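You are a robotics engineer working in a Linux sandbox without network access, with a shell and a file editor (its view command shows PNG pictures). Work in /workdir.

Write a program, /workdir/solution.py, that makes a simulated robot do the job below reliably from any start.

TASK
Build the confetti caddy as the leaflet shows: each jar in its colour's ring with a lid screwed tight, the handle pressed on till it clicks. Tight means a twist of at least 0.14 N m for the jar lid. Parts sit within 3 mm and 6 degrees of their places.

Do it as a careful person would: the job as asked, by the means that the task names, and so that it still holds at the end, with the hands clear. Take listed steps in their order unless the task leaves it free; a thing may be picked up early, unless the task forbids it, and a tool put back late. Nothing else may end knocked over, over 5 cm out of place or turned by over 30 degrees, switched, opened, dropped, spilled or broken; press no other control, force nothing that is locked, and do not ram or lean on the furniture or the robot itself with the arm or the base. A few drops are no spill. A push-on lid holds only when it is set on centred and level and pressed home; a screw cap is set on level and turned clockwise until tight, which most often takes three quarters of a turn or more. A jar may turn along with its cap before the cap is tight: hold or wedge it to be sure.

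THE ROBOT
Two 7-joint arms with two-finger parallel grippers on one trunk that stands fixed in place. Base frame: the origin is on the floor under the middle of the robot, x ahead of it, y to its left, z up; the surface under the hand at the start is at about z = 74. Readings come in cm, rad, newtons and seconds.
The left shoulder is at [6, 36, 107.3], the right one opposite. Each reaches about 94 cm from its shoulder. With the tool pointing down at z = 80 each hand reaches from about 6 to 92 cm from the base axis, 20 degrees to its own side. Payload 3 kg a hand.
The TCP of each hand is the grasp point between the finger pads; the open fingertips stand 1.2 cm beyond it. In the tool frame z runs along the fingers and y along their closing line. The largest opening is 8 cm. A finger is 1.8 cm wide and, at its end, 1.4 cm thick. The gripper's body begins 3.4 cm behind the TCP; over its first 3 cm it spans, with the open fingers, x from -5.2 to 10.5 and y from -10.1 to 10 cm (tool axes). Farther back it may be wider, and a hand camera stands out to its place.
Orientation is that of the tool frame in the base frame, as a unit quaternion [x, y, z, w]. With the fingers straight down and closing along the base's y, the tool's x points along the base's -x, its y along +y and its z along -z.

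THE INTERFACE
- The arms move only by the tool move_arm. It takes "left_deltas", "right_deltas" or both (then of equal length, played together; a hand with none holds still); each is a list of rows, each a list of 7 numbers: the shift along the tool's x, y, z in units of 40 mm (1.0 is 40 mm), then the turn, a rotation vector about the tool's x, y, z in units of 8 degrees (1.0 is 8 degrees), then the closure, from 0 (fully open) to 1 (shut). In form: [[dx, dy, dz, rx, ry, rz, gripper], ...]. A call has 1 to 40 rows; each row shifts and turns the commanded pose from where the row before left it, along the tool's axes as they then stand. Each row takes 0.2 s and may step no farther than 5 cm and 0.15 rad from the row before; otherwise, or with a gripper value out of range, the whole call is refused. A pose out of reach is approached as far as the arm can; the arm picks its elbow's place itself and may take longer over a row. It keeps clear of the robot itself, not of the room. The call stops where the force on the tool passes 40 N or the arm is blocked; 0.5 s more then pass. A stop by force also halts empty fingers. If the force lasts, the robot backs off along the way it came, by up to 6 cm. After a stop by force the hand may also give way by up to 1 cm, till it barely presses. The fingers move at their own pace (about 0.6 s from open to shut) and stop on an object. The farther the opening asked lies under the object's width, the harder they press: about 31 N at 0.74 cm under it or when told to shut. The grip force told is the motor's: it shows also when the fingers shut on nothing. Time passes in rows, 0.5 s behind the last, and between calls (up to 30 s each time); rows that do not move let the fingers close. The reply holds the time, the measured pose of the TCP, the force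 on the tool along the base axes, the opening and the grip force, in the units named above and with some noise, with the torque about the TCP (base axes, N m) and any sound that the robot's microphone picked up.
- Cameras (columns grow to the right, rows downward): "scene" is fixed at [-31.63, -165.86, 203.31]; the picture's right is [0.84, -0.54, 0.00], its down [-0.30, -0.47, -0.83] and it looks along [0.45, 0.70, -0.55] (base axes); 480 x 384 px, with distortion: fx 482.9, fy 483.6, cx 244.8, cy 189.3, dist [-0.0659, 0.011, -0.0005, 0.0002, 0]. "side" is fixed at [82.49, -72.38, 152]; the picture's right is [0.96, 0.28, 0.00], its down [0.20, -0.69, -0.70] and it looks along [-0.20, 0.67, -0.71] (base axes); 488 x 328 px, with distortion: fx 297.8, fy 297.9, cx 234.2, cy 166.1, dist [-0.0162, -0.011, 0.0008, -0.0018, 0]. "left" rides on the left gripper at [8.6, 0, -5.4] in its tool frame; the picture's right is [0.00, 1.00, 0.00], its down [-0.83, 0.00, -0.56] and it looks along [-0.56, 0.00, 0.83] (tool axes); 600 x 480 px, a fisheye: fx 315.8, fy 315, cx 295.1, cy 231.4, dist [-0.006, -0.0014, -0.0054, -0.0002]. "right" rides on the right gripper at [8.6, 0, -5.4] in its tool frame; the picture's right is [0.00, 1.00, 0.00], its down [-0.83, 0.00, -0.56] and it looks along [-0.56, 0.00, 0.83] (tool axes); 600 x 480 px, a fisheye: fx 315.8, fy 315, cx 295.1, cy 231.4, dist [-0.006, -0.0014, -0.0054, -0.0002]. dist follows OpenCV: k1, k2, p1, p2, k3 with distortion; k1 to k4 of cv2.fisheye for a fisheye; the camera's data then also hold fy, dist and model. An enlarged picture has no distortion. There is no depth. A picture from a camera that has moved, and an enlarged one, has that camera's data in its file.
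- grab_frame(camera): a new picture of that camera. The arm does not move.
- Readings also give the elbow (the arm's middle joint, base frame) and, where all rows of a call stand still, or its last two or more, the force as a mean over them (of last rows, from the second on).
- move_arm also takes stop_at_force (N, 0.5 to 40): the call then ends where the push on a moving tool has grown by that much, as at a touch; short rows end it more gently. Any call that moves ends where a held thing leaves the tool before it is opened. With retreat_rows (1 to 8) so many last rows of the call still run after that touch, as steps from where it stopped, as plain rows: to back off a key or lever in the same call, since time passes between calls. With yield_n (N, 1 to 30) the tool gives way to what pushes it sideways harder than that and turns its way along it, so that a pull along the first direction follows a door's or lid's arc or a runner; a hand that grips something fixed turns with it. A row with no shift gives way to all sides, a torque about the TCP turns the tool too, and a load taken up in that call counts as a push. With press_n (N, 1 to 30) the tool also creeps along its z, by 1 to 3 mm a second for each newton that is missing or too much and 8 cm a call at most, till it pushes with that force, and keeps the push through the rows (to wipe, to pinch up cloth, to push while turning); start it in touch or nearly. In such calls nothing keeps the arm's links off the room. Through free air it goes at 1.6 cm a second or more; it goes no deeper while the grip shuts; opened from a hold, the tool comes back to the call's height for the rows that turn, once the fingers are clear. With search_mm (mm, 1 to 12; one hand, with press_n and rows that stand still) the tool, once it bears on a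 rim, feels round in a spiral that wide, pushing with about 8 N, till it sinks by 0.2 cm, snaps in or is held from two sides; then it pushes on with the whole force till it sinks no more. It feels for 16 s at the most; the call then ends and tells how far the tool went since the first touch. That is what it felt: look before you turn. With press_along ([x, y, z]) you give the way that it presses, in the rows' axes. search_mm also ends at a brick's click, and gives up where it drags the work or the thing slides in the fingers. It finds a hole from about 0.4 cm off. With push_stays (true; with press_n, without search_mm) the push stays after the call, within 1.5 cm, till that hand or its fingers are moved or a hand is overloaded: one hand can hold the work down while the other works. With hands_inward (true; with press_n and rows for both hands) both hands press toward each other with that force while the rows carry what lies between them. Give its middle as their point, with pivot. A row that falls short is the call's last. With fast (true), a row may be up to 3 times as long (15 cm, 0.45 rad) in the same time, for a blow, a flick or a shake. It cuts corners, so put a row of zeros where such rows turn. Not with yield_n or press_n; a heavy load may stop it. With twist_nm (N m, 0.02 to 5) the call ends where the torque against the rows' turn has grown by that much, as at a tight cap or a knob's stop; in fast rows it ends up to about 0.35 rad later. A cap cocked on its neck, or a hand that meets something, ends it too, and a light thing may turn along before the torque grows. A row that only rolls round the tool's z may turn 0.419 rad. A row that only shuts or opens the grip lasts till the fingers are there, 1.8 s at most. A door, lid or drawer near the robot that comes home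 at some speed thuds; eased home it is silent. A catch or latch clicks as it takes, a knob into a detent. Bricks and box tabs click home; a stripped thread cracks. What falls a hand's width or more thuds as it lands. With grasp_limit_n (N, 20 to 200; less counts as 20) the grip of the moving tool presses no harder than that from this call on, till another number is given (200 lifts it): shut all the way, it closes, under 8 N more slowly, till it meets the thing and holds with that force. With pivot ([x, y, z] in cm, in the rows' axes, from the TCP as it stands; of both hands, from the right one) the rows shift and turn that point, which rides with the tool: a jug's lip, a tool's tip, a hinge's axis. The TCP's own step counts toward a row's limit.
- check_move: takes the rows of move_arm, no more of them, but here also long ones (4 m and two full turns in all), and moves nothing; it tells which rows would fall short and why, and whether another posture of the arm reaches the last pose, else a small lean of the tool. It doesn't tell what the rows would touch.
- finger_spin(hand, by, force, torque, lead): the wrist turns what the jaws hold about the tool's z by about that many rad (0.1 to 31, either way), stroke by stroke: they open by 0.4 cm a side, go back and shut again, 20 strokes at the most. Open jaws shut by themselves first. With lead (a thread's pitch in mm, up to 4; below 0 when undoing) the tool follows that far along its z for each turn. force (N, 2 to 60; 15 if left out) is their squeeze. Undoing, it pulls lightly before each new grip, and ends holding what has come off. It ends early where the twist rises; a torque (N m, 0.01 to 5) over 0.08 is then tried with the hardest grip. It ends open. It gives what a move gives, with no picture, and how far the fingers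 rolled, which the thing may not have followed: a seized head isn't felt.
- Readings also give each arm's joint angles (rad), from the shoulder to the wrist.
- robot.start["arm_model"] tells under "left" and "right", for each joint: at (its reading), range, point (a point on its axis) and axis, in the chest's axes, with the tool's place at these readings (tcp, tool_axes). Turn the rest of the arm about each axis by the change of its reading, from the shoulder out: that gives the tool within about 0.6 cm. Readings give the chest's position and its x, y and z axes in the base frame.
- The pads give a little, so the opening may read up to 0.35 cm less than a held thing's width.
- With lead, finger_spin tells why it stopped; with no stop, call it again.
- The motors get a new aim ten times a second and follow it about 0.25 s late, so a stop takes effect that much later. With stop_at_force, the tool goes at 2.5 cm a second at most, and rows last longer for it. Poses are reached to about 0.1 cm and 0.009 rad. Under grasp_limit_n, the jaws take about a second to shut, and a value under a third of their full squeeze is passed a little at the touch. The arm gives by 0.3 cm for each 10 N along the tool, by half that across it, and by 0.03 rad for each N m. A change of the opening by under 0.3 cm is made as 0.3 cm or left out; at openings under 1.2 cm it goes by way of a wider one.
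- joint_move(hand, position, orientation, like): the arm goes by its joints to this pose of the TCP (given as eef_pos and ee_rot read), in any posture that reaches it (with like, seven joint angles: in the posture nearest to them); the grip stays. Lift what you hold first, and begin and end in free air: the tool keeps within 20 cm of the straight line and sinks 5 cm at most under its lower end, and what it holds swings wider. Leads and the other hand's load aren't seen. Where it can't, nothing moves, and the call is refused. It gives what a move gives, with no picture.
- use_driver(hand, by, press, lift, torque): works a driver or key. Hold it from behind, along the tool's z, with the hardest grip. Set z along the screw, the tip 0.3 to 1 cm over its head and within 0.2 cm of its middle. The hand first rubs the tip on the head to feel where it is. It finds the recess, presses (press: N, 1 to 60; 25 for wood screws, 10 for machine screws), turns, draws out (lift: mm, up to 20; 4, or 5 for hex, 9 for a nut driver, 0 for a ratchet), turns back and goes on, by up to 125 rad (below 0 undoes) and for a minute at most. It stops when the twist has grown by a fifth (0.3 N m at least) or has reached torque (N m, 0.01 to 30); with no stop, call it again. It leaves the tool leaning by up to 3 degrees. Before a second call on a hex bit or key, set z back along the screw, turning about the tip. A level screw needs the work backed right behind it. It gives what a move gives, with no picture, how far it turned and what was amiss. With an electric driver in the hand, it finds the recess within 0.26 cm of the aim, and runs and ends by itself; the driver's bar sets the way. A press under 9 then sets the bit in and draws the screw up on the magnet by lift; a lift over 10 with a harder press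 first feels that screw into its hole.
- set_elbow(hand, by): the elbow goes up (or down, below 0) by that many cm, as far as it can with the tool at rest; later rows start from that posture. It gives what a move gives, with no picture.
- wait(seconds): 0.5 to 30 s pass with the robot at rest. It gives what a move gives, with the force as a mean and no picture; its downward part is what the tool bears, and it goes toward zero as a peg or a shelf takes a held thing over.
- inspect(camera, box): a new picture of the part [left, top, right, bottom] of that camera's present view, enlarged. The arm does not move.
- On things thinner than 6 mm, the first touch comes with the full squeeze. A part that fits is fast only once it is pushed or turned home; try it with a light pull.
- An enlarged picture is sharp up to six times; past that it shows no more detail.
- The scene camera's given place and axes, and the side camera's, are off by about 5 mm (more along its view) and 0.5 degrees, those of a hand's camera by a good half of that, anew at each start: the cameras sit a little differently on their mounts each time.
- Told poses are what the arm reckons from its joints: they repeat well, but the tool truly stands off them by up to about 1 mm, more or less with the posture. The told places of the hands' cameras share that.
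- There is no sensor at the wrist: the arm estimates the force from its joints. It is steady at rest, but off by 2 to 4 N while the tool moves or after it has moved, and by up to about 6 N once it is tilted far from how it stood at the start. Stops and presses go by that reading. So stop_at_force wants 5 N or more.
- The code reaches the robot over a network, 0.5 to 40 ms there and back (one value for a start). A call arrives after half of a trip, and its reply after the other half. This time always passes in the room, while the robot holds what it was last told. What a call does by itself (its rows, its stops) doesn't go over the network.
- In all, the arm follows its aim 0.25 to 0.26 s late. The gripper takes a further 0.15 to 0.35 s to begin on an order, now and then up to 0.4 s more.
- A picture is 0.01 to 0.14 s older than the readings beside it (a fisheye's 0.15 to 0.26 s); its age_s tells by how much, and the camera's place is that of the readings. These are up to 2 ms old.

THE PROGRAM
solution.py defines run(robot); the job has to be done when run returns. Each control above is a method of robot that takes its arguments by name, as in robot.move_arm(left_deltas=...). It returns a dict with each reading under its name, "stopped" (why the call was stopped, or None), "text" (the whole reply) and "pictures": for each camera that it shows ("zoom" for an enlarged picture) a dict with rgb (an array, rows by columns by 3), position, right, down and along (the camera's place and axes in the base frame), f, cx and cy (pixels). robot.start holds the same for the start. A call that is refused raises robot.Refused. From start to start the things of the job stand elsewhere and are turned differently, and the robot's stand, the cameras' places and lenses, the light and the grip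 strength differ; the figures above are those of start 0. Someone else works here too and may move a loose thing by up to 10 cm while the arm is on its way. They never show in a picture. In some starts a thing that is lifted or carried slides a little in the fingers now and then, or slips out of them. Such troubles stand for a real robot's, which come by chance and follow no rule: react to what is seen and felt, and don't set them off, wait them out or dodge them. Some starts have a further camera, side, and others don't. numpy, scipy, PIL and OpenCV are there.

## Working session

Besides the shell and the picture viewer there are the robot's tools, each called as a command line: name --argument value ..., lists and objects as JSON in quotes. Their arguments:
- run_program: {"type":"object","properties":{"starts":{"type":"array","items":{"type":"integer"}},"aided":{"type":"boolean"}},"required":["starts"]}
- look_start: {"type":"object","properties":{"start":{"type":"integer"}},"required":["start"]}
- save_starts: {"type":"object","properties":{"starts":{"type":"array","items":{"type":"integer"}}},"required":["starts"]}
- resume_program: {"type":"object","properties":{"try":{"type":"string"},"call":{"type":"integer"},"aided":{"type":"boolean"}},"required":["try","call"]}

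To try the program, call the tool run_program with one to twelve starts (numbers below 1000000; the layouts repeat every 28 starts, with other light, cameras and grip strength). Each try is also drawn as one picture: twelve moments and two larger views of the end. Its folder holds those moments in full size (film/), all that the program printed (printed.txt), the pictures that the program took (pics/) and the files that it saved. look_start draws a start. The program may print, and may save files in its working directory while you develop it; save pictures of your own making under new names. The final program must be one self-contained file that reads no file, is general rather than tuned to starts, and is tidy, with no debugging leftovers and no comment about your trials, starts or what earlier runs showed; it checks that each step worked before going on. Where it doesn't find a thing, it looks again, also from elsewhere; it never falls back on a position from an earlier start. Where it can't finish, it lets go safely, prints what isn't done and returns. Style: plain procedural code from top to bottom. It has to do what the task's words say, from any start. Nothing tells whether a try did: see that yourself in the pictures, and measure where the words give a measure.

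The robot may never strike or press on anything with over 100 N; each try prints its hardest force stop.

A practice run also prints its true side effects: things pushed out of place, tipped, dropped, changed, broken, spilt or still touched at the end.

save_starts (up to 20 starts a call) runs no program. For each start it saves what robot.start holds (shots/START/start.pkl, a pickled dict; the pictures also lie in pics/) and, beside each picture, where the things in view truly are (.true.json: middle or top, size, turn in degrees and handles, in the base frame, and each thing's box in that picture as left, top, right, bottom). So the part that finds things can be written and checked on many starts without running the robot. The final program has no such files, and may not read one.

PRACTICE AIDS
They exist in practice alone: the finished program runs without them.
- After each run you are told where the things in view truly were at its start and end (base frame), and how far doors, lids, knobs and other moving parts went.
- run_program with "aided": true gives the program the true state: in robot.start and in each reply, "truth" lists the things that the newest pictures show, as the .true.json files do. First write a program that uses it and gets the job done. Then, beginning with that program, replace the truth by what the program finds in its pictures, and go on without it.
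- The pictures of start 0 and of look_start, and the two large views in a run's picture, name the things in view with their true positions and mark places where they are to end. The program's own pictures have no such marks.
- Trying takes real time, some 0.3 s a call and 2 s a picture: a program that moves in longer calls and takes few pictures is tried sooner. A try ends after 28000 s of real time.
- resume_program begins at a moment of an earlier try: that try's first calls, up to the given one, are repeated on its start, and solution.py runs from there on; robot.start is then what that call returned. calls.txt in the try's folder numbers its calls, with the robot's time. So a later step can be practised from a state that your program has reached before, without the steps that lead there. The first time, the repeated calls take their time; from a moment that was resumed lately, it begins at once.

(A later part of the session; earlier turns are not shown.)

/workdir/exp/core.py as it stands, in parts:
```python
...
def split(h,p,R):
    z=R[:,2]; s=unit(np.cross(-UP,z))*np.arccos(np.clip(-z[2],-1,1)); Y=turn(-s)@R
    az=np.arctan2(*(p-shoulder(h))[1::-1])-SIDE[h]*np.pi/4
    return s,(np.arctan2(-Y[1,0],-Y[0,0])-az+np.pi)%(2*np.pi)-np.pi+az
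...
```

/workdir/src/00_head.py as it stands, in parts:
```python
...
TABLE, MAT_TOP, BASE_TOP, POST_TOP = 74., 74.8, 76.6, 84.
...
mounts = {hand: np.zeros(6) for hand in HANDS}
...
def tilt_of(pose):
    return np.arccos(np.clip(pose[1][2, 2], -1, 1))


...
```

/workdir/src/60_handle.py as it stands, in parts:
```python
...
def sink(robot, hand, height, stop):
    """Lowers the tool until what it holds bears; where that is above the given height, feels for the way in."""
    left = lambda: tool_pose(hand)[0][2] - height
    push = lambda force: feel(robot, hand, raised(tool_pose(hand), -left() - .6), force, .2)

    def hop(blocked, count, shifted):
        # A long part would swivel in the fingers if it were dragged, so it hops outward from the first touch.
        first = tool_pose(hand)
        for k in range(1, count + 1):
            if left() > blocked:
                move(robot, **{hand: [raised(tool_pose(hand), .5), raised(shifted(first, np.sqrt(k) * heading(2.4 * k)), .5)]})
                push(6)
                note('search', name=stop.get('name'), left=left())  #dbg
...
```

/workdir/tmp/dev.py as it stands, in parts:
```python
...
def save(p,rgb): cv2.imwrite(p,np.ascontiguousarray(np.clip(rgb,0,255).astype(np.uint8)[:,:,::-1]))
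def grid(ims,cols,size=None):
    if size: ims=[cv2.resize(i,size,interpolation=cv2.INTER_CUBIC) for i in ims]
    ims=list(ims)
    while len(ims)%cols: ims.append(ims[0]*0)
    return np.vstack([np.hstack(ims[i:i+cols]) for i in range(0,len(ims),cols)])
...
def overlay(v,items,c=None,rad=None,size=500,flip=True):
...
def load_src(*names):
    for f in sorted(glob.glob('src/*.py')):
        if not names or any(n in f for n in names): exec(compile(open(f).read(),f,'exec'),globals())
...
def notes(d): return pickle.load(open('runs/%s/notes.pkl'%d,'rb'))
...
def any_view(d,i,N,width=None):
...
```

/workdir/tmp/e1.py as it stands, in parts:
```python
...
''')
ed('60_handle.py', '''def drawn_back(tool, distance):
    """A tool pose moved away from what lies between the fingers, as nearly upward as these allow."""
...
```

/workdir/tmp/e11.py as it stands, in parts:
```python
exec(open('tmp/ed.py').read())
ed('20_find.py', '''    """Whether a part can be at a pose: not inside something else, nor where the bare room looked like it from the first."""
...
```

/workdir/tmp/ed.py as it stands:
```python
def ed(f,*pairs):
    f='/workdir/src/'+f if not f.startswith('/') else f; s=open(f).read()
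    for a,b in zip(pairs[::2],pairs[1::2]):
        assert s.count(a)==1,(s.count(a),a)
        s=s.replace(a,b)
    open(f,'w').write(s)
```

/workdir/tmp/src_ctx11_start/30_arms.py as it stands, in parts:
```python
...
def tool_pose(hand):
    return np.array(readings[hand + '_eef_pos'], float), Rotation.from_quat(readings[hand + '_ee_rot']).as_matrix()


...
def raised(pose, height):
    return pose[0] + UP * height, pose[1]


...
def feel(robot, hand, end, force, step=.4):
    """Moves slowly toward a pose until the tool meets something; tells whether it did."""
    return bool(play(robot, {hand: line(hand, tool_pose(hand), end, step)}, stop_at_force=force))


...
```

```bash
cd /workdir && export OMP_NUM_THREADS=1; python tmp/notes.py 036_start51 385 415 | cut -c1-200; python tmp/show.py 036_start51 400 140 141 142 143 144 145 146 147; cat tmp/show.py
```

```text
385 738s hold lid d[0. 0. 0.] 0.0° q0.55 seen0.79 pic140 [0.55 0.65 0.68 0.63 0.64 0.63]
386 738s caddy plate d[ 0.07 -0.05  0.04] 0.0° q0.58 seen0.27 pic141
386 738s mark jar d[-0.02  0.08  0.  ] 0.0° q0.63 seen0.86 pic141
388 742s move {'right': [0.01, -0.02, 1.34]} {'stop_at_force': 7} stopped in row 7 (right hand): the force on the tool changed by as much as was asked; the 
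388 742s touch green lid left 0.74
391 762s move {'right': [-0.04, -0.03, 1.34]} {'stop_at_force': 7} stopped in row 4 (right hand): the force on the tool changed by as much as was asked; the 
391 762s search green lid left 0.74
394 782s move {'right': [-0.03, -0.04, 1.28]} {'stop_at_force': 7} stopped in row 4 (right hand): the force on the tool changed by as much as was asked; the 
394 782s search green lid left 0.68
396 786s move {'right': [0.0, -0.08, 0.75]} {'stop_at_force': 7} stopped in row 6 (right hand): the force on the tool changed by as much as was asked; the 
396 786s search green lid left 0.15
397 793s stroke stroke=4.4 drop=-0.16
399 797s hold closed jar d[ 0.3   0.16 -0.11] 10.5° q0.44 seen0.89 pic142 [0.15 0.18 0.36 0.44 0.4  0.39]
401 803s hold closed jar d[0. 0. 0.] 0.0° q0.17 seen0.91 pic143 [0.17 0.21 0.29 0.38 0.31 0.3 ]
401 803s trouble text=the green jar does not sit in the fingers as it should
405 808s hold closed jar d[0. 0. 0.] 0.0° q0.12 seen0.90 pic144 [0.12 0.09 0.18 0.31 0.31 0.3 ]
408 814s hold closed jar d[ 1.74  0.84 -0.1 ] 20.6° q0.34 seen0.91 pic145 [ 0.02 -0.    0.24  0.34  0.32]
409 814s caddy plate d[ 0.74 -0.44  0.03] 0.0° q0.27 seen0.42 pic146
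409 814s mark ring d[ 0.08 -0.26  0.  ] 0.0° q0.13 seen1.00 pic146
411 819s hold closed jar d[0. 0. 0.] 0.0° q0.33 seen0.97 pic147 [0.33 0.33 0.35]
413 824s touch None left -0.56
# show.py run size picture ... : pictures with the fitted model of the notes that used them
exec(open('tmp/dev.py').read()); load_src('00','10','20')
d=sys.argv[1]; size=int(sys.argv[2]); N=notes(d); mounts.update([n for n in N if n['tag']=='survey'][0]['mounts']); ims=[]
for i in map(int,sys.argv[3:]):
    v=any_view(d,i,N)
    ims.append(overlay(v,[(n['kind'],n['pose']) for n in N if n.get('picture')==i and 'kind' in n and n['tag']!='neighbour'],size=size))
save('tmp/m.png',grid(ims,min(len(ims),max(1,1400//size))))
```

View /workdir/tmp/m.png

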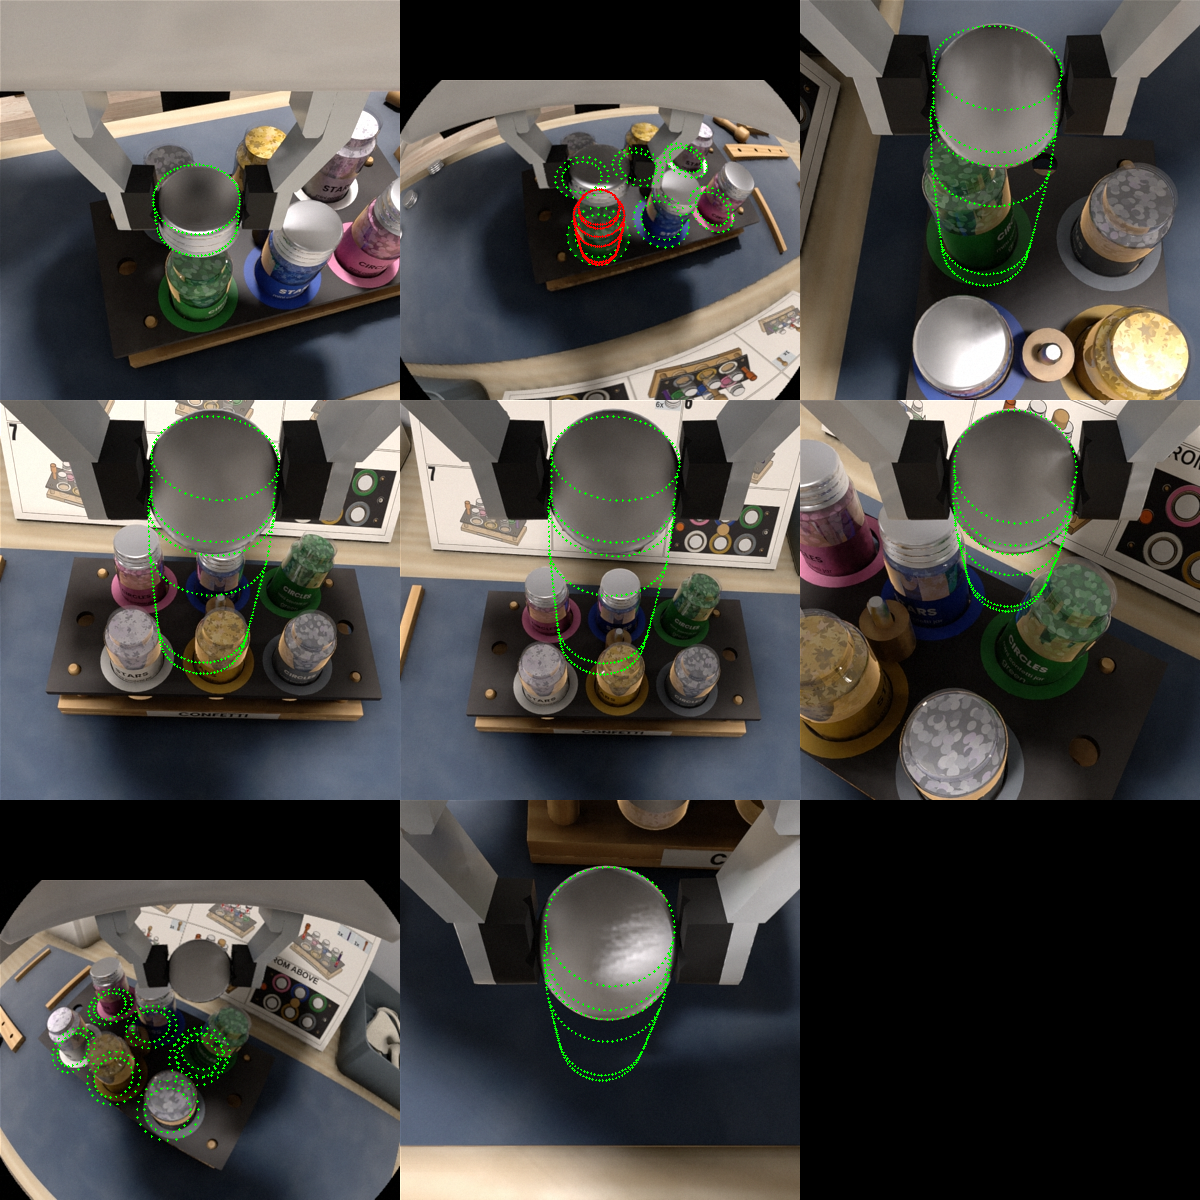

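```bash
cd /workdir && export OMP_NUM_THREADS=1; python - <<'E'
exec(open('tmp/dev.py').read()); load_src('00','10','20','30','40','50','60','70')
d='036_start51'; N=notes(d); mounts.update([n for n in N if n['tag']=='survey'][0]['mounts'])
for n in N:
    if n['tag']=='seated' and 'green' in n['name'] or n['tag']=='refit' and n['kind']=='jar' and n['call']<385 and 0: print(n['call'],n['name'],(n['pose'][0]-n['seat'][0]).round(2),np.degrees(tilt_of(n['pose'])).round(1))
for n in N:
    if n['tag']=='move' and 385<=n['call']<=398:
        t=n['text']; print(n['call'],n['options'].keys(),[l[6:] for l in t.splitlines() if l.startswith(('right_eef','right_ft'))],(n['stopped'] or '')[:230])
h=[n for n in N if n['tag']=='hold' and n['call']==385][0]; m=[n for n in N if n['tag']=='mark' and n['call']==386][0]
print(h['pose'][0],[ (c[0]-h['pose'][0]).round(2) for c in h['choices']],[np.degrees(np.arccos(c[1][:,2]@h['pose'][1][:,2])).round(1) for c in h['choices']],m['pose'][0],m['before'][0])
v=any_view(d,140,N)
ims=[overlay(v,[],size=700),overlay(v,[('lid',h['pose']),('jar',m['pose'])],size=700)]
save('tmp/m.png',grid(ims,2))
E
```

```text
209 green jar [ 0.05  0.03 -0.02] 0.0
462 green jar [-0.08  0.04  0.01] 0.0
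512 green jar [0.1  0.05 0.07] 0.0
387 dict_keys([]) ['eef_pos: [62.34, -15.4, 87.57]', 'ft_force: [-1.8, -0.1, -0.9]'] 
388 dict_keys(['stop_at_force']) ['eef_pos: [62.35, -15.42, 87.09]', 'ft_force: [-0.3, -0.7, -2.4]'] stopped in row 7 (right hand): the force on the tool changed by as much as was asked; the commanded pose now lies on the row's line, as far along as the tool got
389 dict_keys(['press_n', 'press_along']) ['eef_pos: [62.43, -15.38, 87.05]', 'ft_force: [-0.7, -2.1, 10.8]'] 
390 dict_keys(['press_n', 'press_along', 'search_mm']) ['eef_pos: [62.66, -15.34, 87.1]', 'ft_force: [-2.1, 1.0, 5.2]'] 
391 dict_keys(['stop_at_force']) ['eef_pos: [62.62, -15.37, 87.09]', 'ft_force: [1.7, -0.9, -1.3]'] stopped in row 4 (right hand): the force on the tool changed by as much as was asked; the commanded pose now lies on the row's line, as far along as the tool got
392 dict_keys(['press_n', 'press_along']) ['eef_pos: [62.69, -15.39, 87.06]', 'ft_force: [-0.3, -1.6, 10.3]'] 
393 dict_keys(['press_n', 'press_along', 'search_mm']) ['eef_pos: [62.87, -15.54, 87.06]', 'ft_force: [1.0, 2.9, 3.3]'] 
394 dict_keys(['stop_at_force']) ['eef_pos: [62.84, -15.58, 87.03]', 'ft_force: [2.1, 1.5, -4.1]'] stopped in row 4 (right hand): the force on the tool changed by as much as was asked; the commanded pose now lies on the row's line, as far along as the tool got
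395 dict_keys(['press_n', 'press_along']) ['eef_pos: [62.93, -15.5, 86.67]', 'ft_force: [2.3, -1.2, 11.1]'] 
396 dict_keys(['stop_at_force']) ['eef_pos: [62.93, -15.58, 86.5]', 'ft_force: [0.3, 2.4, -1.5]'] stopped in row 6 (right hand): the force on the tool changed by as much as was asked; the commanded pose now lies on the row's line, as far along as the tool got
397 dict_keys(['press_n', 'press_along']) ['eef_pos: [62.86, -15.63, 86.66]', 'ft_force: [-2.0, 6.5, 4.3]'] 
398 dict_keys(['stop_at_force']) ['eef_pos: [62.96, -15.8, 92.4]', 'ft_force: [0.7, -2.1, -3.1]'] 
[ 62.303 -15.641  88.661] [array([0., 0., 0.]), array([ 0.05,  0.05, -0.02]), array([ 0.01,  0.08, -0.1 ]), array([ 0.05,  0.07, -0.02]), array([ 0.  ,  0.07, -0.1 ]), array([ 0.05,  0.08, -0.03])] [np.float64(0.0), np.float64(1.0), np.float64(2.5), np.float64(5.0), np.float64(3.9), np.float64(6.6)] [ 62.352 -15.564  80.918] [ 62.375 -15.645  80.917]
```

View /workdir/tmp/m.png

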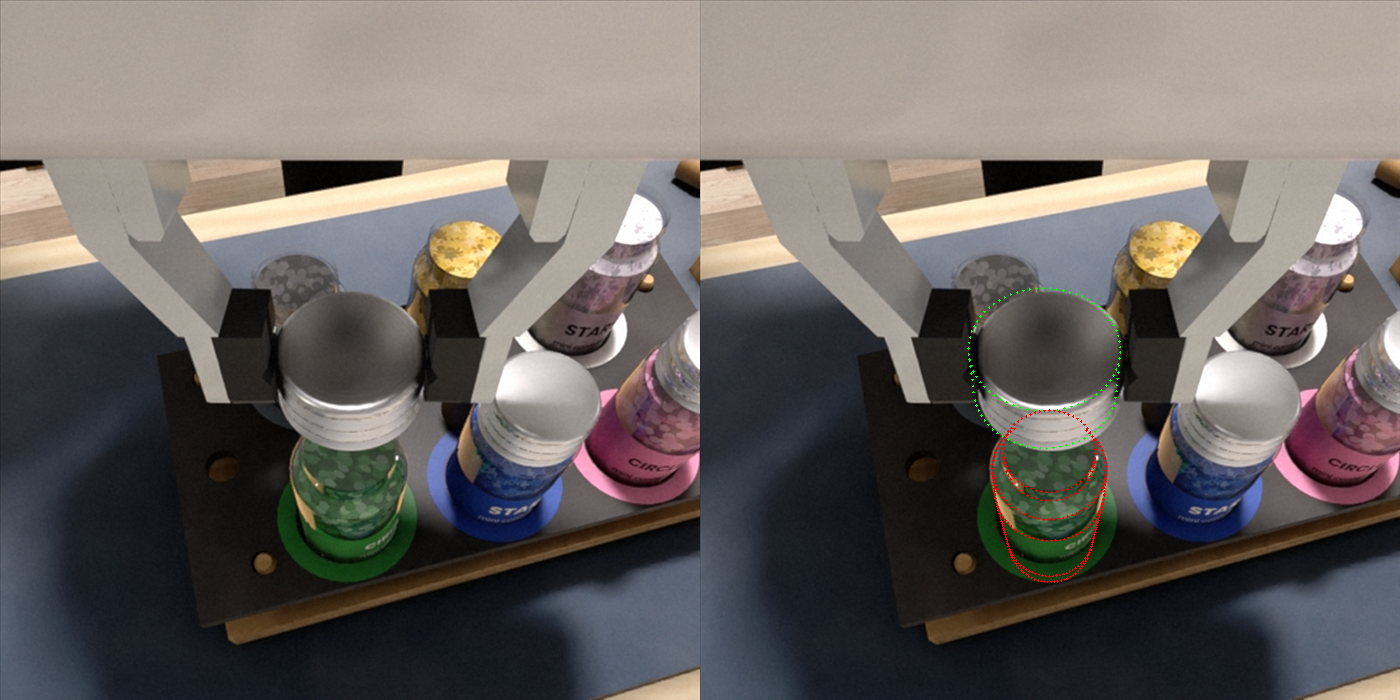

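```bash
cd /workdir && export OMP_NUM_THREADS=1; cat > tmp/l1.py <<'E'
exec(open('tmp/dev.py').read()); load_src('00','10','20')
import glob,collections
cnt=collections.defaultdict(list)
for f in sorted(glob.glob('runs/03[1-6]_start*/notes.pkl')):
    N=pickle.load(open(f,'rb'))
    for i,n in enumerate(N):
        if n['tag']=='touch' and n['name']:
            k=n['name'].split()[-1] if 'pillar' not in n['name'] else 'pillar'
            seq=[round(float(n['left']),2)]
            for m in N[i+1:]:
                if m['tag']=='search': seq.append(round(float(m['left']),2))
                elif m['tag']!='move': break
            cnt[k].append(seq)
            if k=='lid' and len(seq)>1:
                h=[m for m in N[:i] if m['tag']=='hold'][-1]; mk=[m for m in N[:i] if m['tag']=='mark'][-1]
                b=int(np.argmax(h['all'])); 
                print(f[5:-10],n['call'],seq,'best-kept',(h['choices'][b][0]-h['pose'][0]).round(2),'%.2f %.2f'%(h['quality'],max(h['all'])),'mark %.2f'%mk['quality'],(mk['pose'][0]-mk['before'][0]).round(2)[:2],'slant %.0f'%np.degrees(np.arccos(-h['tool'][1][2,2])))
for k,v in cnt.items(): print(k,len(v),'missed',sum(len(s)>1 for s in v),'failed',sum(s[-1]>.5 for s in v))
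E
python tmp/l1.py
```

```text
Traceback (most recent call last):
  File "/workdir/tmp/l1.py", line 17, in <module>
    print(f[5:-10],n['call'],seq,'best-kept',(h['choices'][b][0]-h['pose'][0]).round(2),'%.2f %.2f'%(h['quality'],max(h['all'])),'mark %.2f'%mk['quality'],(mk['pose'][0]-mk['before'][0]).round(2)[:2],'slant %.0f'%np.degrees(np.arccos(-h['tool'][1][2,2])))
                                              ~^^^^^^^^^^^
KeyError: 'choices'
```

```bash
cd /workdir && export OMP_NUM_THREADS=1; sed -i "s/(h\['choices'\]\[b\]\[0\]-h\['pose'\]\[0\]).round(2)/(h['choices'][b][0]-h['pose'][0]).round(2) if 'choices' in h else ''/" tmp/l1.py; python tmp/l1.py
```

```text
031_start11 338 [0.75, 0.09] best-kept  0.54 0.57 mark 0.56 [-0.05 -0.09] slant 0
031_start11 491 [0.45, -0.03] best-kept  0.70 0.70 mark 0.71 [ 0.07 -0.18] slant 8
031_start2 481 [0.62, 0.04] best-kept  0.46 0.53 mark 0.54 [-0.11  0.06] slant 16
031_start9 356 [0.66, 0.58, -0.08] best-kept  0.36 0.46 mark 0.66 [-0.05 -0.11] slant 8
031_start9 417 [0.53, 0.09] best-kept  0.64 0.76 mark 0.68 [ 0.02 -0.03] slant 7
032_start1 441 [0.4, 0.03] best-kept  0.59 0.73 mark 0.69 [-0.11 -0.07] slant 7
032_start1 544 [0.48, 0.05] best-kept  0.63 0.76 mark 0.62 [-0.04 -0.06] slant 8
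032_start13 447 [0.57, 0.01] best-kept  0.71 0.71 mark 0.63 [-0.01  0.06] slant 1
032_start15 439 [0.66, 0.05] best-kept  0.62 0.63 mark 0.62 [-0.01 -0.07] slant 0
032_start16 403 [0.61, 0.05] best-kept  0.53 0.61 mark 0.63 [0.02 0.02] slant 8
032_start16 598 [0.58, 0.11] best-kept  0.74 0.74 mark 0.67 [0.06 0.03] slant 1
032_start9 395 [0.6, 0.01] best-kept  0.53 0.68 mark 0.78 [-0.04  0.13] slant 7
032_start9 464 [0.68, 0.09] best-kept  0.65 0.65 mark 0.67 [-0.1  -0.12] slant 8
032_start9 521 [0.6, -0.03] best-kept  0.67 0.71 mark 0.66 [0.06 0.01] slant 0
033_start1 591 [0.77, 0.69, 0.02] best-kept [-0.02  0.07 -0.16] 0.66 0.74 mark 0.78 [ 0.06 -0.05] slant 28
033_start12 310 [0.62, 0.14] best-kept [-0.04  0.04 -0.08] 0.57 0.71 mark 0.68 [-0.01 -0.07] slant 3
033_start12 463 [0.53, -0.01] best-kept [0.12 0.2  0.14] 0.70 0.83 mark 0.71 [0.12 0.02] slant 8
033_start15 457 [0.49, -0.04] best-kept [-0.18 -0.07 -0.1 ] 0.62 0.70 mark 0.64 [ 0.13 -0.01] slant 1
033_start20 402 [0.49, 0.07] best-kept [0. 0. 0.] 0.59 0.59 mark 0.63 [0.01 0.07] slant 12
033_start20 549 [0.68, -0.1] best-kept [0. 0. 0.] 0.61 0.61 mark 0.62 [-0.    0.06] slant 2
033_start24 550 [0.7, -0.05] best-kept [ 0.04 -0.02  0.01] 0.59 0.67 mark 0.64 [-0.08  0.06] slant 2
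033_start3 609 [0.52, -0.11] best-kept [0. 0. 0.] 0.70 0.70 mark 0.67 [0.06 0.05] slant 0
033_start5 374 [0.67, 0.07] best-kept [0. 0. 0.] 0.62 0.62 mark 0.60 [-0.1  -0.01] slant 22
033_start5 516 [0.54, -0.0] best-kept [-0.01 -0.07  0.02] 0.66 0.68 mark 0.45 [ 0.01 -0.11] slant 23
034_start17 400 [0.77, 0.15] best-kept [ 0.05  0.05 -0.03] 0.57 0.67 mark 0.57 [ 0.05 -0.09] slant 16
034_start17 605 [0.84, 0.58, -0.0] best-kept [-0.06  0.3  -0.15] 0.64 0.65 mark 0.66 [-0.02 -0.15] slant 10
034_start17 769 [0.69, 0.15] best-kept [-0.08 -0.11 -0.19] 0.71 0.84 mark 0.70 [ 0.05 -0.03] slant 0
034_start18 875 [0.71, 0.57, 0.58, 0.54, 0.55] best-kept [-0.03 -0.09 -0.13] 0.50 0.63 mark 0.72 [0.01 0.01] slant 1
034_start18 980 [0.71, 0.63, 0.62, 0.64, 0.62] best-kept [ 0.05  0.15 -0.12] 0.54 0.58 mark 0.59 [-0.01  0.06] slant 1
034_start18 1080 [0.69, 0.64, 0.62, 0.56, 0.53] best-kept [ 0.05  0.13 -0.14] 0.56 0.61 mark 0.53 [ 0.04 -0.01] slant 1
034_start18 1180 [0.79, 0.76, 0.73, 0.71, 0.67] best-kept [ 0.09  0.14 -0.21] 0.46 0.54 mark 0.51 [0.05 0.08] slant 1
034_start18 1276 [2.01, 2.02, 2.03, 2.02, 2.03] best-kept [-0.06 -0.11 -0.04] 0.55 0.58 mark 0.37 [ 0.07 -0.  ] slant 1
034_start19 440 [0.47, -0.02] best-kept [ 0.04 -0.13  0.1 ] 0.60 0.73 mark 0.63 [ 0.14 -0.01] slant 7
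034_start26 914 [0.91, 0.21] best-kept [-0.12  0.05  0.03] 0.47 0.59 mark 0.58 [-0.15 -0.06] slant 9
034_start26 1292 [0.63, 0.58, 0.56, 0.52, 0.5] best-kept [0. 0. 0.] 0.77 0.77 mark 0.64 [-0.06  0.06] slant 0
034_start27 749 [0.81, 0.18] best-kept [0.03 0.06 0.03] 0.70 0.72 mark 0.65 [-0.04  0.  ] slant 2
036_start32 582 [0.8, 0.13] best-kept [0.01 0.01 0.01] 0.78 0.78 mark 0.58 [-0.03  0.07] slant 0
036_start34 461 [0.69, 0.1] best-kept [0. 0. 0.] 0.70 0.70 mark 0.71 [-0.01  0.11] slant 0
036_start34 514 [0.79, 0.11] best-kept [0.07 0.07 0.07] 0.68 0.72 mark 0.72 [ 0.07 -0.05] slant 0
036_start34 566 [0.69, 0.05] best-kept [-0.09 -0.04  0.03] 0.59 0.68 mark 0.87 [-0.07  0.04] slant 22
036_start45 417 [0.79, 0.12] best-kept [0. 0. 0.] 0.60 0.60 mark 0.66 [0.01 0.09] slant 3
036_start45 572 [0.83, 0.2] best-kept [0. 0. 0.] 0.74 0.74 mark 0.73 [ 0.07 -0.03] slant 6
036_start46 425 [0.75, -0.28] best-kept [ 0.01 -0.11  0.09] 0.50 0.61 mark 0.60 [-0.06 -0.1 ] slant 1
036_start46 753 [0.71, 0.14] best-kept [0.03 0.02 0.03] 0.73 0.75 mark 0.65 [-0.09  0.08] slant 0
036_start47 396 [0.74, 0.13] best-kept [0.16 0.07 0.12] 0.63 0.65 mark 0.67 [ 0.09 -0.14] slant 0
036_start47 500 [0.53, 0.0] best-kept [-0.11 -0.1  -0.04] 0.51 0.63 mark 0.69 [-0.02 -0.15] slant 1
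036_start49 281 [0.78, 0.2] best-kept [ 0.04  0.16 -0.12] 0.65 0.66 mark 0.63 [-0.05 -0.15] slant 2
036_start49 388 [0.73, 0.11] best-kept [ 0.08  0.17 -0.15] 0.60 0.61 mark 0.66 [ 0.   -0.07] slant 0
036_start49 581 [0.78, 0.13] best-kept [ 0.02  0.16 -0.14] 0.59 0.68 mark 0.66 [-0.12  0.04] slant 10
036_start51 336 [0.54, -0.03] best-kept [0. 0. 0.] 0.69 0.69 mark 0.76 [-0.11 -0.13] slant 7
036_start51 388 [0.74, 0.74, 0.68, 0.15] best-kept [ 0.01  0.08 -0.1 ] 0.55 0.68 mark 0.63 [-0.02  0.08] slant 15
pillar 163 missed 39 failed 2
plate 34 missed 1 failed 0
jar 390 missed 8 failed 6
lid 188 missed 51 failed 5
scoop 29 missed 6 failed 1
pen 26 missed 5 failed 1
handle 25 missed 9 failed 0
```

```bash
cd /workdir && export OMP_NUM_THREADS=1; cat exp/drop.py | head -40; python tmp/drops.py 034 | cut -c1-170 | head -70
```

```text
# ---- practice only: parts are let fall on their way, to try the recovery
RATES = {'pillar': .1, 'plate': 0, 'jar': .25, 'closed jar': .3, 'lid': .3, 'scoop': .8, 'pen': .8, 'handle': .35}
DROP = dict(left=None, rng=None, done=[], given_up=set(), misses={})
plain_lift, plain_play, plain_sink, plain_hand_over, plain_left, plain_next = lift, play, sink, hand_over, steps_left, next_step


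def lift(robot, hand):
    DROP['rng'] = rng = DROP['rng'] or np.random.default_rng(int(abs(scene['base'][0]).sum() * 1e4))
    part = loads[hand]
    again = part['kind'] in ('scoop', 'pen', 'handle', 'plate') and part['kind'] in DROP['done'] or DROP['done'][-1:] == [part['kind']] and rng.random() < .6
    DROP['left'] = rng.uniform(2, 35) if rng.random() < RATES[part['kind']] and not again else None
    plain_lift(robot, hand)


def sink(*arguments):
    DROP['left'] = None
    return plain_sink(*arguments)


def hand_over(*arguments):
    DROP['left'] = None
    return plain_hand_over(*arguments)


def play(robot, paths, **options):
    for hand, path in paths.items():
        if hand in loads and DROP['left'] is not None:
            far = np.cumsum(np.linalg.norm(np.diff([tool_pose(hand)[0]] + [p for p, _ in path], axis=0), axis=1))
            if far[-1] > DROP['left']:
                k = min(int(np.argmax(far > DROP['left'])), 36)
                rows = rows_for(hand, path[:k + 3])
                for row in rows[max(k - 1, 0):]:
                    row[6] = 1 - (loads[hand]['width'] + .8) / 8
                readings.update(robot.move_arm(**{hand + '_deltas': rows}))
                DROP['left'] = None
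                DROP['done'].append(loads[hand]['kind'])
                note('drop', kind=loads[hand]['kind'], name=loads[hand]['name'], at=compose((path[k][0], path[k][1]), loads[hand]['grasp'])[0].round(1), base=scene['base'][0].round(1))
                set_grip(robot, hand, 0)
034_start17
       c54 the handle is not where it was
  c94 handle handle [-15.5  12.   78.7] -> [('handle', [-15.7, 12.1, 76.2], 85)] known 20
  c298 jar white jar [  8.8 -31.3  87.1] -> [] known 20
  c412 closed jar pink jar [-2.1  6.6 97.1] -> [('lid', [13.9, -37.8, 75.4], 27), ('pink jar', [0.6, 7.7, 82.0], 89)] known 21
  c512 REAL None  -> [] known 20
       c512 the pink jar did not come along
  c617 REAL None  -> [('lid', [16.2, -26.5, 74.8], 19), ('blue jar', [11.1, 9.3, 78.2], 55)] known 20
       c617 the blue jar did not come along
       c690 the fingers missed the blue jar
       c723 the blue jar is not where it was
       GAVE UP blue jar
  c817 lid lid [ -7.8 -29.4  88.6] -> [('lid', [-7.2, -29.6, 75.5], 0)] known 20
  c1011 scoop scoop [-5.3 17.9 87.8] -> [('scoop', [-5.8, 18.6, 80.0], 0)] known 20
  c1070 pen pen [-17.9  38.2  88.3] -> [('lid', [13.6, -36.9, 75.6], 24)] known 19
034_start18
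  c199 jar blue jar [-23.5 -18.1  89.2] -> [('lid', [-15.5, -0.2, 75.5], 0)] known 19
       c343 no part for the blue jar is in sight and in reach
       c405 no part for the blue jar is in sight and in reach
       c467 no part for the blue jar is in sight and in reach
       GAVE UP blue jar
  c548 lid lid [ 3.4  6.2 88.7] -> [('lid', [-1.2, 11.6, 80.8], 0)] known 19
  c702 REAL None  -> [('lid', [-5.5, -14.7, 75.5], 0)] known 19
  c777 lid lid [ -1.1 -10.6  88.7] -> [('lid', [-1.4, -11.4, 81.0], 0)] known 19
       c887 the lid did not go home
       GAVE UP green lid
       c992 the lid did not go home
       c1092 the lid did not go home
       c1192 the lid did not go home
       c1288 the lid did not go home
       GAVE UP white lid
  c1385 closed jar gold jar [-3.2  0.1 93.6] -> [('lid', [16.3, -41.1, 74.6], 26)] known 19
  c1566 REAL None  -> [('lid', [16.1, -39.9, 74.8], 23)] known 19
       c1566 the scoop did not come along
  c1658 pen pen [-15.3  38.1  83.4] -> [('lid', [16.1, -26.4, 74.9], 23)] known 19
       c1659 the pen did not come along
  c1751 REAL None  -> [('lid', [16.9, -25.8, 74.8], 20), ('handle', [-8.8, 14.1, 76.2], 85)] known 19
       c1751 the handle did not come along
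  c1848 handle handle [-11.5  14.1  82.2] -> [('lid', [16.8, -48.9, 74.9], 24), ('handle', [-16.2, 13.6, 76.2], 85)] known 19
  c1931 REAL None  -> [('lid', [-5.1, -12.2, 81.7], 100), ('handle', [-14.0, 14.6, 76.2], 85)] known 19
       c1931 the handle did not come along
       GAVE UP handle
       c1994 end
034_start19
  c159 jar pink jar [ -7.8 -40.   87.2] -> [('pink jar', [2.7, -38.9, 76.7], 89)] known 20
  c396 lid lid [ -8.1 -24.2  88.6] -> [('lid', [-9.4, -25.7, 75.5], 0)] known 20
  c451 closed jar blue jar [-10.   -3.3  97. ] -> [('blue jar', [-9.5, 4.9, 76.7], 89), ('lid', [16.2, -40.6, 74.7], 26)] known 20
  c489 handle handle [-14.8   9.7  81.4] -> [] known 20
       c490 the handle did not come along
       c536 no part for the blue jar is in sight and in reach
       c563 no part for the blue jar is in sight and in reach
       GAVE UP blue jar
  c664 closed jar white jar [-11.7  -2.1  97. ] -> [('white jar', [-12.6, -9.8, 76.7], 90)] known 20
  c836 closed jar silver jar [-3.7 -6.5 97. ] -> [('lid', [16.0, -29.2, 74.8], 26)] known 20
  c920 scoop scoop [-7.3 20.7 87.9] -> [('scoop', [-7.8, 21.5, 80.0], 0)] known 20
  c986 pen pen [-15.1  38.   85.6] -> [('scoop', [-0.0, 10.8, 80.9], 6), ('lid', [16.4, -26.4, 74.7], 23)] known 20
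       c987 the pen did not come along
       c1071 the scoop did not go home
       c1147 no part for the scoop is in sight and in reach
       GAVE UP scoop
034_start21
  c120 pillar pillar [-9.7 21.7 83.2] -> [('pillar', [-10.7, 24.5, 77.2], 0)] known 20
  c203 jar pink jar [ -7.7 -37.6  87.1] -> [('pink jar', [-7.8, -40.2, 79.2], 0)] known 20
  c261 jar blue jar [ 10.8 -15.1  83.1] -> [] known 20
       c262 the blue jar did not come along
  c449 lid lid [ -5.7 -30.6  78.5] -> [] known 20
       c450 the lid did not come along
  c549 closed jar green jar [ 2.9 -6.1 97. ] -> [('green jar', [14.6, -13.8, 76.0], 88)] known 20
       c576 no part for the green jar is in sight and in reach
       c602 no part for the green jar is in sight and in reach
```

```bash
cd /workdir && export OMP_NUM_THREADS=1; cp -r src tmp/src_ctx12_start; python - <<'E'
exec(open('tmp/ed.py').read())
ed('60_handle.py', """    push = lambda force: feel(robot, hand, raised(tool_pose(hand), -left() - .6), force, .2)
""", """    beyond = .6 if stop['mark'] else max(height - TABLE - 1, .6)
    push = lambda force: feel(robot, hand, raised(tool_pose(hand), -left() - beyond), force, .2)
""")
E
cat exp/res.py; sed -n 40,80p exp/drop.py; python tmp/notes.py 034_start19 960 1150 way,trouble,refit,survey,touch,search,hold,drop | cut -c1-210 | head -60
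```

```text
# ---- practice only: goes on from a saved state
def plain_run(robot):
    state = pickle.load(open(STATE, 'rb'))
    scene.update(state['scene']); parts[:] = state['parts']; mounts.update(state['mounts']); lidded.update(state['lidded']); closures.update(state['closures'])
    readings.update(robot.start)
    readings.update(robot.wait(seconds=.5))
    robot.start = dict(robot.start, pictures=pickle.load(open(START, 'rb'))['pictures'])
    TEST(robot)
                set_grip(robot, hand, 0)
                return 'the held thing left the tool (test)'
            DROP['left'] -= far[-1]
    return plain_play(robot, paths, **options)


def steps_left():
    return [name for name in plain_left() if name not in DROP['given_up']]


def next_step(robot):
    first = steps_left()[0]
    DROP['misses'][first] = DROP['misses'].get(first, 0) + 1
    stuck = [n['text'] for n in NOTES if n['tag'] in ('trouble', 'done') and n.setdefault('text', '') is not None][-3:]
    if len(stuck) == 3 and all(stuck) and DROP['misses'][first] > 3 and SEATS[first][0] not in ('pillar', 'plate'):
        DROP['given_up'] |= {first, first.replace('jar', 'lid')}
        note('gave up', name=first)
        print('gave up', first)
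        note('done', name='-')
        if not steps_left():
            raise Trouble('end')
    return plain_next(robot)
962 1966s hold scoop d[-0.04 -0.02  0.35] 0.9° q0.86 seen0.62 pic341 err[ 0.33  0.02 -0.82] [0.5  0.54 0.83 0.86 0.95 0.86]
964 1972s hold scoop d[0. 0. 0.] 0.0° q0.80 seen0.57 pic342 err[ 0.01 -0.4  -0.74] [0.8  0.76 0.76 0.89 0.86 0.85]
967 1978s touch scoop left 3.72
971 1984s search scoop left 3.70
973 1992s search scoop left 0.11
976 1994s refit scoop d[-0.09  0.44  0.01] 1.7° q0.82 seen1.00 pic344 err[-0.05  0.04 -0.74]
976 1994s way pen left cost 1.9 22/-45>22/-14 to pen arc 2 h3.2
980 1999s refit pen d[ 0.1 -0.   0. ] 0.0° q0.74 seen1.00 pic346 err[ 0.06 -0.03 -0.  ]
982 2001s refit pen d[-0.01  0.01 -0.  ] 0.0° q0.77 seen1.00 pic347 err[ 0.05 -0.03 -0.  ]
986 2010s drop kind=pen name=pen at=[58.7 38.5 85.6] base=[73.8  0.6 76.6]
987 2011s trouble text=the pen did not come along
1015 2035s refit closed jar d[ 0.02  0.   -0.  ] 0.0° q0.48 seen0.73 pic359 err[-0.06 -0.05  0.01]
1015 2035s refit closed jar d[ 0.   -0.05 -0.01] 0.0° q0.56 seen0.69 pic359 err[-0.05  0.    0.  ]
1015 2035s refit closed jar d[ 0.06 -0.04  0.01] 0.0° q0.61 seen0.01 pic359 err[-0.01 -0.    0.02]
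1015 2035s refit closed jar d[ 0.05  0.03 -0.  ] 0.0° q0.51 seen0.99 pic359 err[-0.03 -0.03  0.01]
1015 2035s refit closed jar d[-0.1  -0.03 -0.01] 0.0° q0.57 seen0.16 pic359 err[-0.06 -0.09 -0.  ]
1015 2035s refit scoop d[-0.06  0.24  0.06] 6.3° q0.35 seen1.00 pic359 err[-0.05 -0.11 -0.83]
1015 2035s survey [73.83  0.54 76.61] plate* pillar* pillar* pillar* pillar* pink j* green * gold j* white * silver* scoop pen blue j lid handle
1015 2035s way scoop left cost 0.4 6/-73>0/-89 to scoop arc 3 h4.4
1021 2069s refit scoop d[ 0.27 -0.32  0.02] 1.4° q0.79 seen1.00 pic361 err[ 0.22 -0.43 -0.81]
1023 2071s refit scoop d[-0.18  0.24  0.02] 5.2° q0.67 seen1.00 pic362 err[ 0.04 -0.19 -0.79]
1028 2079s hold scoop d[0. 0. 0.] 0.0° q0.71 seen0.61 pic363 err[ 0.1  -0.27 -0.8 ] [0.71 0.76 0.75 0.86 0.77 0.82]
1030 2082s hold scoop d[0. 0. 0.] 0.0° q0.67 seen0.62 pic364 err[ 0.02 -0.24 -0.83] [0.67 0.77 0.68 0.84 0.81 0.77]
1033 2088s touch scoop left 3.72
1037 2094s search scoop left 3.71
1039 2098s search scoop left 3.69
1041 2101s search scoop left 3.74
1043 2105s search scoop left 3.67
1045 2108s search scoop left 3.74
1047 2112s search scoop left 3.72
1049 2115s search scoop left 3.69
1051 2119s search scoop left 3.75
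1053 2122s search scoop left 3.68
1055 2126s search scoop left 3.73
1057 2130s search scoop left 3.74
1059 2134s search scoop left 3.65
1061 2137s search scoop left 3.74
1063 2141s search scoop left 3.67
1065 2145s search scoop left 3.70
1067 2149s search scoop left 3.74
1069 2153s search scoop left 3.64
1071 2156s search scoop left 3.75
1071 2156s trouble text=the scoop did not go home
1075 2159s hold scoop d[0.03 0.02 0.  ] 1.2° q0.76 seen0.64 pic366 err[ 0.07 -0.19 -0.77] [0.7  0.76 0.76 0.85 0.8  0.71]
1079 2164s hold scoop d[0. 0. 0.] 0.0° q0.82 seen0.61 pic367 err[ 0.05 -0.27 -0.77] [0.82 0.81 0.85 0.8  0.88 0.84]
1081 2171s touch None left -0.03
1084 2173s refit scoop d[-0.06  0.28  0.01] 0.1° q0.79 seen1.00 pic368 err[-0.03 -0.02 -0.81]
1109 2194s refit closed jar d[ 0.01  0.02 -0.02] 0.0° q0.45 seen0.69 pic380 err[-0.06 -0.01  0.07]
1109 2194s refit closed jar d[ 0.08  0.02 -0.04] 0.0° q0.50 seen0.72 pic380 err[-0.03 -0.01  0.04]
1109 2194s refit closed jar d[ 0.07 -0.01 -0.01] 0.0° q0.62 seen0.01 pic380 err[-0.01 -0.02  0.07]
1109 2194s refit closed jar d[ 0.05  0.01 -0.04] 0.0° q0.48 seen0.98 pic380 err[-0.02 -0.    0.05]
1109 2194s refit closed jar d[-0.06  0.01 -0.03] 0.0° q0.53 seen1.00 pic380 err[-0.06 -0.01  0.06]
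1129 2227s refit closed jar d[ 0.03  0.04 -0.04] 0.0° q0.41 seen0.43 pic392 err[-0.05  0.01  0.06]
1129 2227s refit closed jar d[ 0.06  0.02 -0.04] 0.0° q0.52 seen0.75 pic392 err[-0.05 -0.02  0.05]
1129 2227s refit closed jar d[ 0.08 -0.   -0.04] 0.0° q0.61 seen0.68 pic392 err[-0.01 -0.01  0.05]
1129 2227s refit closed jar d[ 0.05  0.02 -0.04] 0.0° q0.48 seen1.00 pic392 err[-0.03  0.01  0.05]
1129 2227s refit closed jar d[-0.04  0.   -0.05] 0.0° q0.57 seen0.95 pic392 err[-0.06 -0.01  0.05]
1147 2249s refit closed jar d[ 0.02 -0.03 -0.03] 0.0° q0.48 seen1.00 pic404 err[-0.08  0.03  0.09]
1147 2249s refit closed jar d[ 0.05 -0.02 -0.05] 0.0° q0.57 seen1.00 pic404 err[-0.06  0.04  0.08]
1147 2249s refit closed jar d[ 0.1  -0.02 -0.02] 0.0° q0.66 seen0.93 pic404 err[-0.01  0.04  0.11]
```

```bash
cd /workdir && export OMP_NUM_THREADS=1; cat > tmp/l2.py <<'E'
exec(open('tmp/dev.py').read()); load_src('00','10','20')
import glob,collections
for f in sorted(glob.glob('runs/03[1-9]_start*/notes.pkl')+glob.glob('runs/04*_start*/notes.pkl')):
    N=pickle.load(open(f,'rb'))
    for i,n in enumerate(N):
        if n['tag']=='touch' and n['name'] in sys.argv[1:]:
            seq=[round(float(n['left']),2)]; mv=[m for m in N[:i] if m['tag']=='move'][-1]; p0=p1=list(mv['tools'].values())[0][0]
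            for m in N[i+1:]:
                if m['tag']=='search': seq.append(round(float(m['left']),2))
                elif m['tag']=='move' and m['options']: p1=list(m['tools'].values())[0][0]
                elif m['tag']!='move': break
            h=[m for m in N[:i] if m['tag']=='hold'][-1]; b=int(np.argmax(h['all']))
            if len(seq)>1: print(f[5:-10],n['call'],n['name'],seq[:4],len(seq),seq[-1],'moved',(p1-p0).round(2)[:2],'best-kept',(h['choices'][b][0]-h['pose'][0]).round(2) if 'choices' in h else '','%.2f %.2f'%(h['quality'],max(h['all'])),'slant %.0f'%np.degrees(np.arccos(-h['tool'][1][2,2])), 'x',h['tool'][1][:2,0].round(1))
E
python tmp/l2.py scoop pen; python tmp/show.py 034_start19 466 341 342 344 363 364 366
```

```text
031_start11 674 scoop [0.99, 0.05] 2 0.05 moved [ 0.   -0.02] best-kept  0.89 0.91 slant 1 x [0. 1.]
032_start9 678 scoop [1.05, 0.05] 2 0.05 moved [-0.01 -0.1 ] best-kept  0.84 0.91 slant 0 x [-0.  1.]
033_start1 667 pen [1.01, -0.01] 2 -0.01 moved [0.09 0.03] best-kept [ 0.01 -0.05 -0.05] 0.80 0.86 slant 15 x [-0.9  0.3]
033_start12 637 pen [1.03, 1.02, 1.01, 1.01] 5 0.99 moved [ 0.   -0.07] best-kept [ 0.17 -0.06 -0.16] 0.77 0.81 slant 14 x [-0.9  0.3]
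033_start5 753 pen [1.05, 0.05] 2 0.05 moved [0.02 0.01] best-kept [ 0.1   0.   -0.02] 0.83 0.83 slant 23 x [-0.9  0.2]
034_start19 967 scoop [3.72, 3.7, 0.11] 3 0.11 moved [-0.2  -0.05] best-kept [ 0.05 -0.52 -0.08] 0.80 0.89 slant 1 x [-0.  1.]
034_start19 1033 scoop [3.72, 3.71, 3.69, 3.74] 19 3.75 moved [-0.6  -0.55] best-kept [-0.    0.18  0.57] 0.67 0.84 slant 0 x [0. 1.]
034_start19 1226 pen [1.04, 0.04] 2 0.04 moved [0.04 0.1 ] best-kept [ 0.5  -0.13 -0.12] 0.82 0.88 slant 22 x [-0.9  0.2]
036_start45 644 pen [1.02, 0.89, 1.0, 0.02] 4 0.02 moved [ 0.12 -0.19] best-kept [ 0.46 -0.19 -0.08] 0.78 0.95 slant 22 x [-0.9  0.2]
036_start47 609 scoop [1.01, 1.02, 1.01, 0.01] 4 0.01 moved [ 0.17 -0.14] best-kept [0.05 0.05 0.15] 0.87 0.95 slant 0 x [0. 1.]
036_start51 683 scoop [1.04, 0.08] 2 0.08 moved [ 0.02 -0.06] best-kept [ 0.01  0.07 -0.02] 0.90 0.97 slant 1 x [-0.  1.]
```

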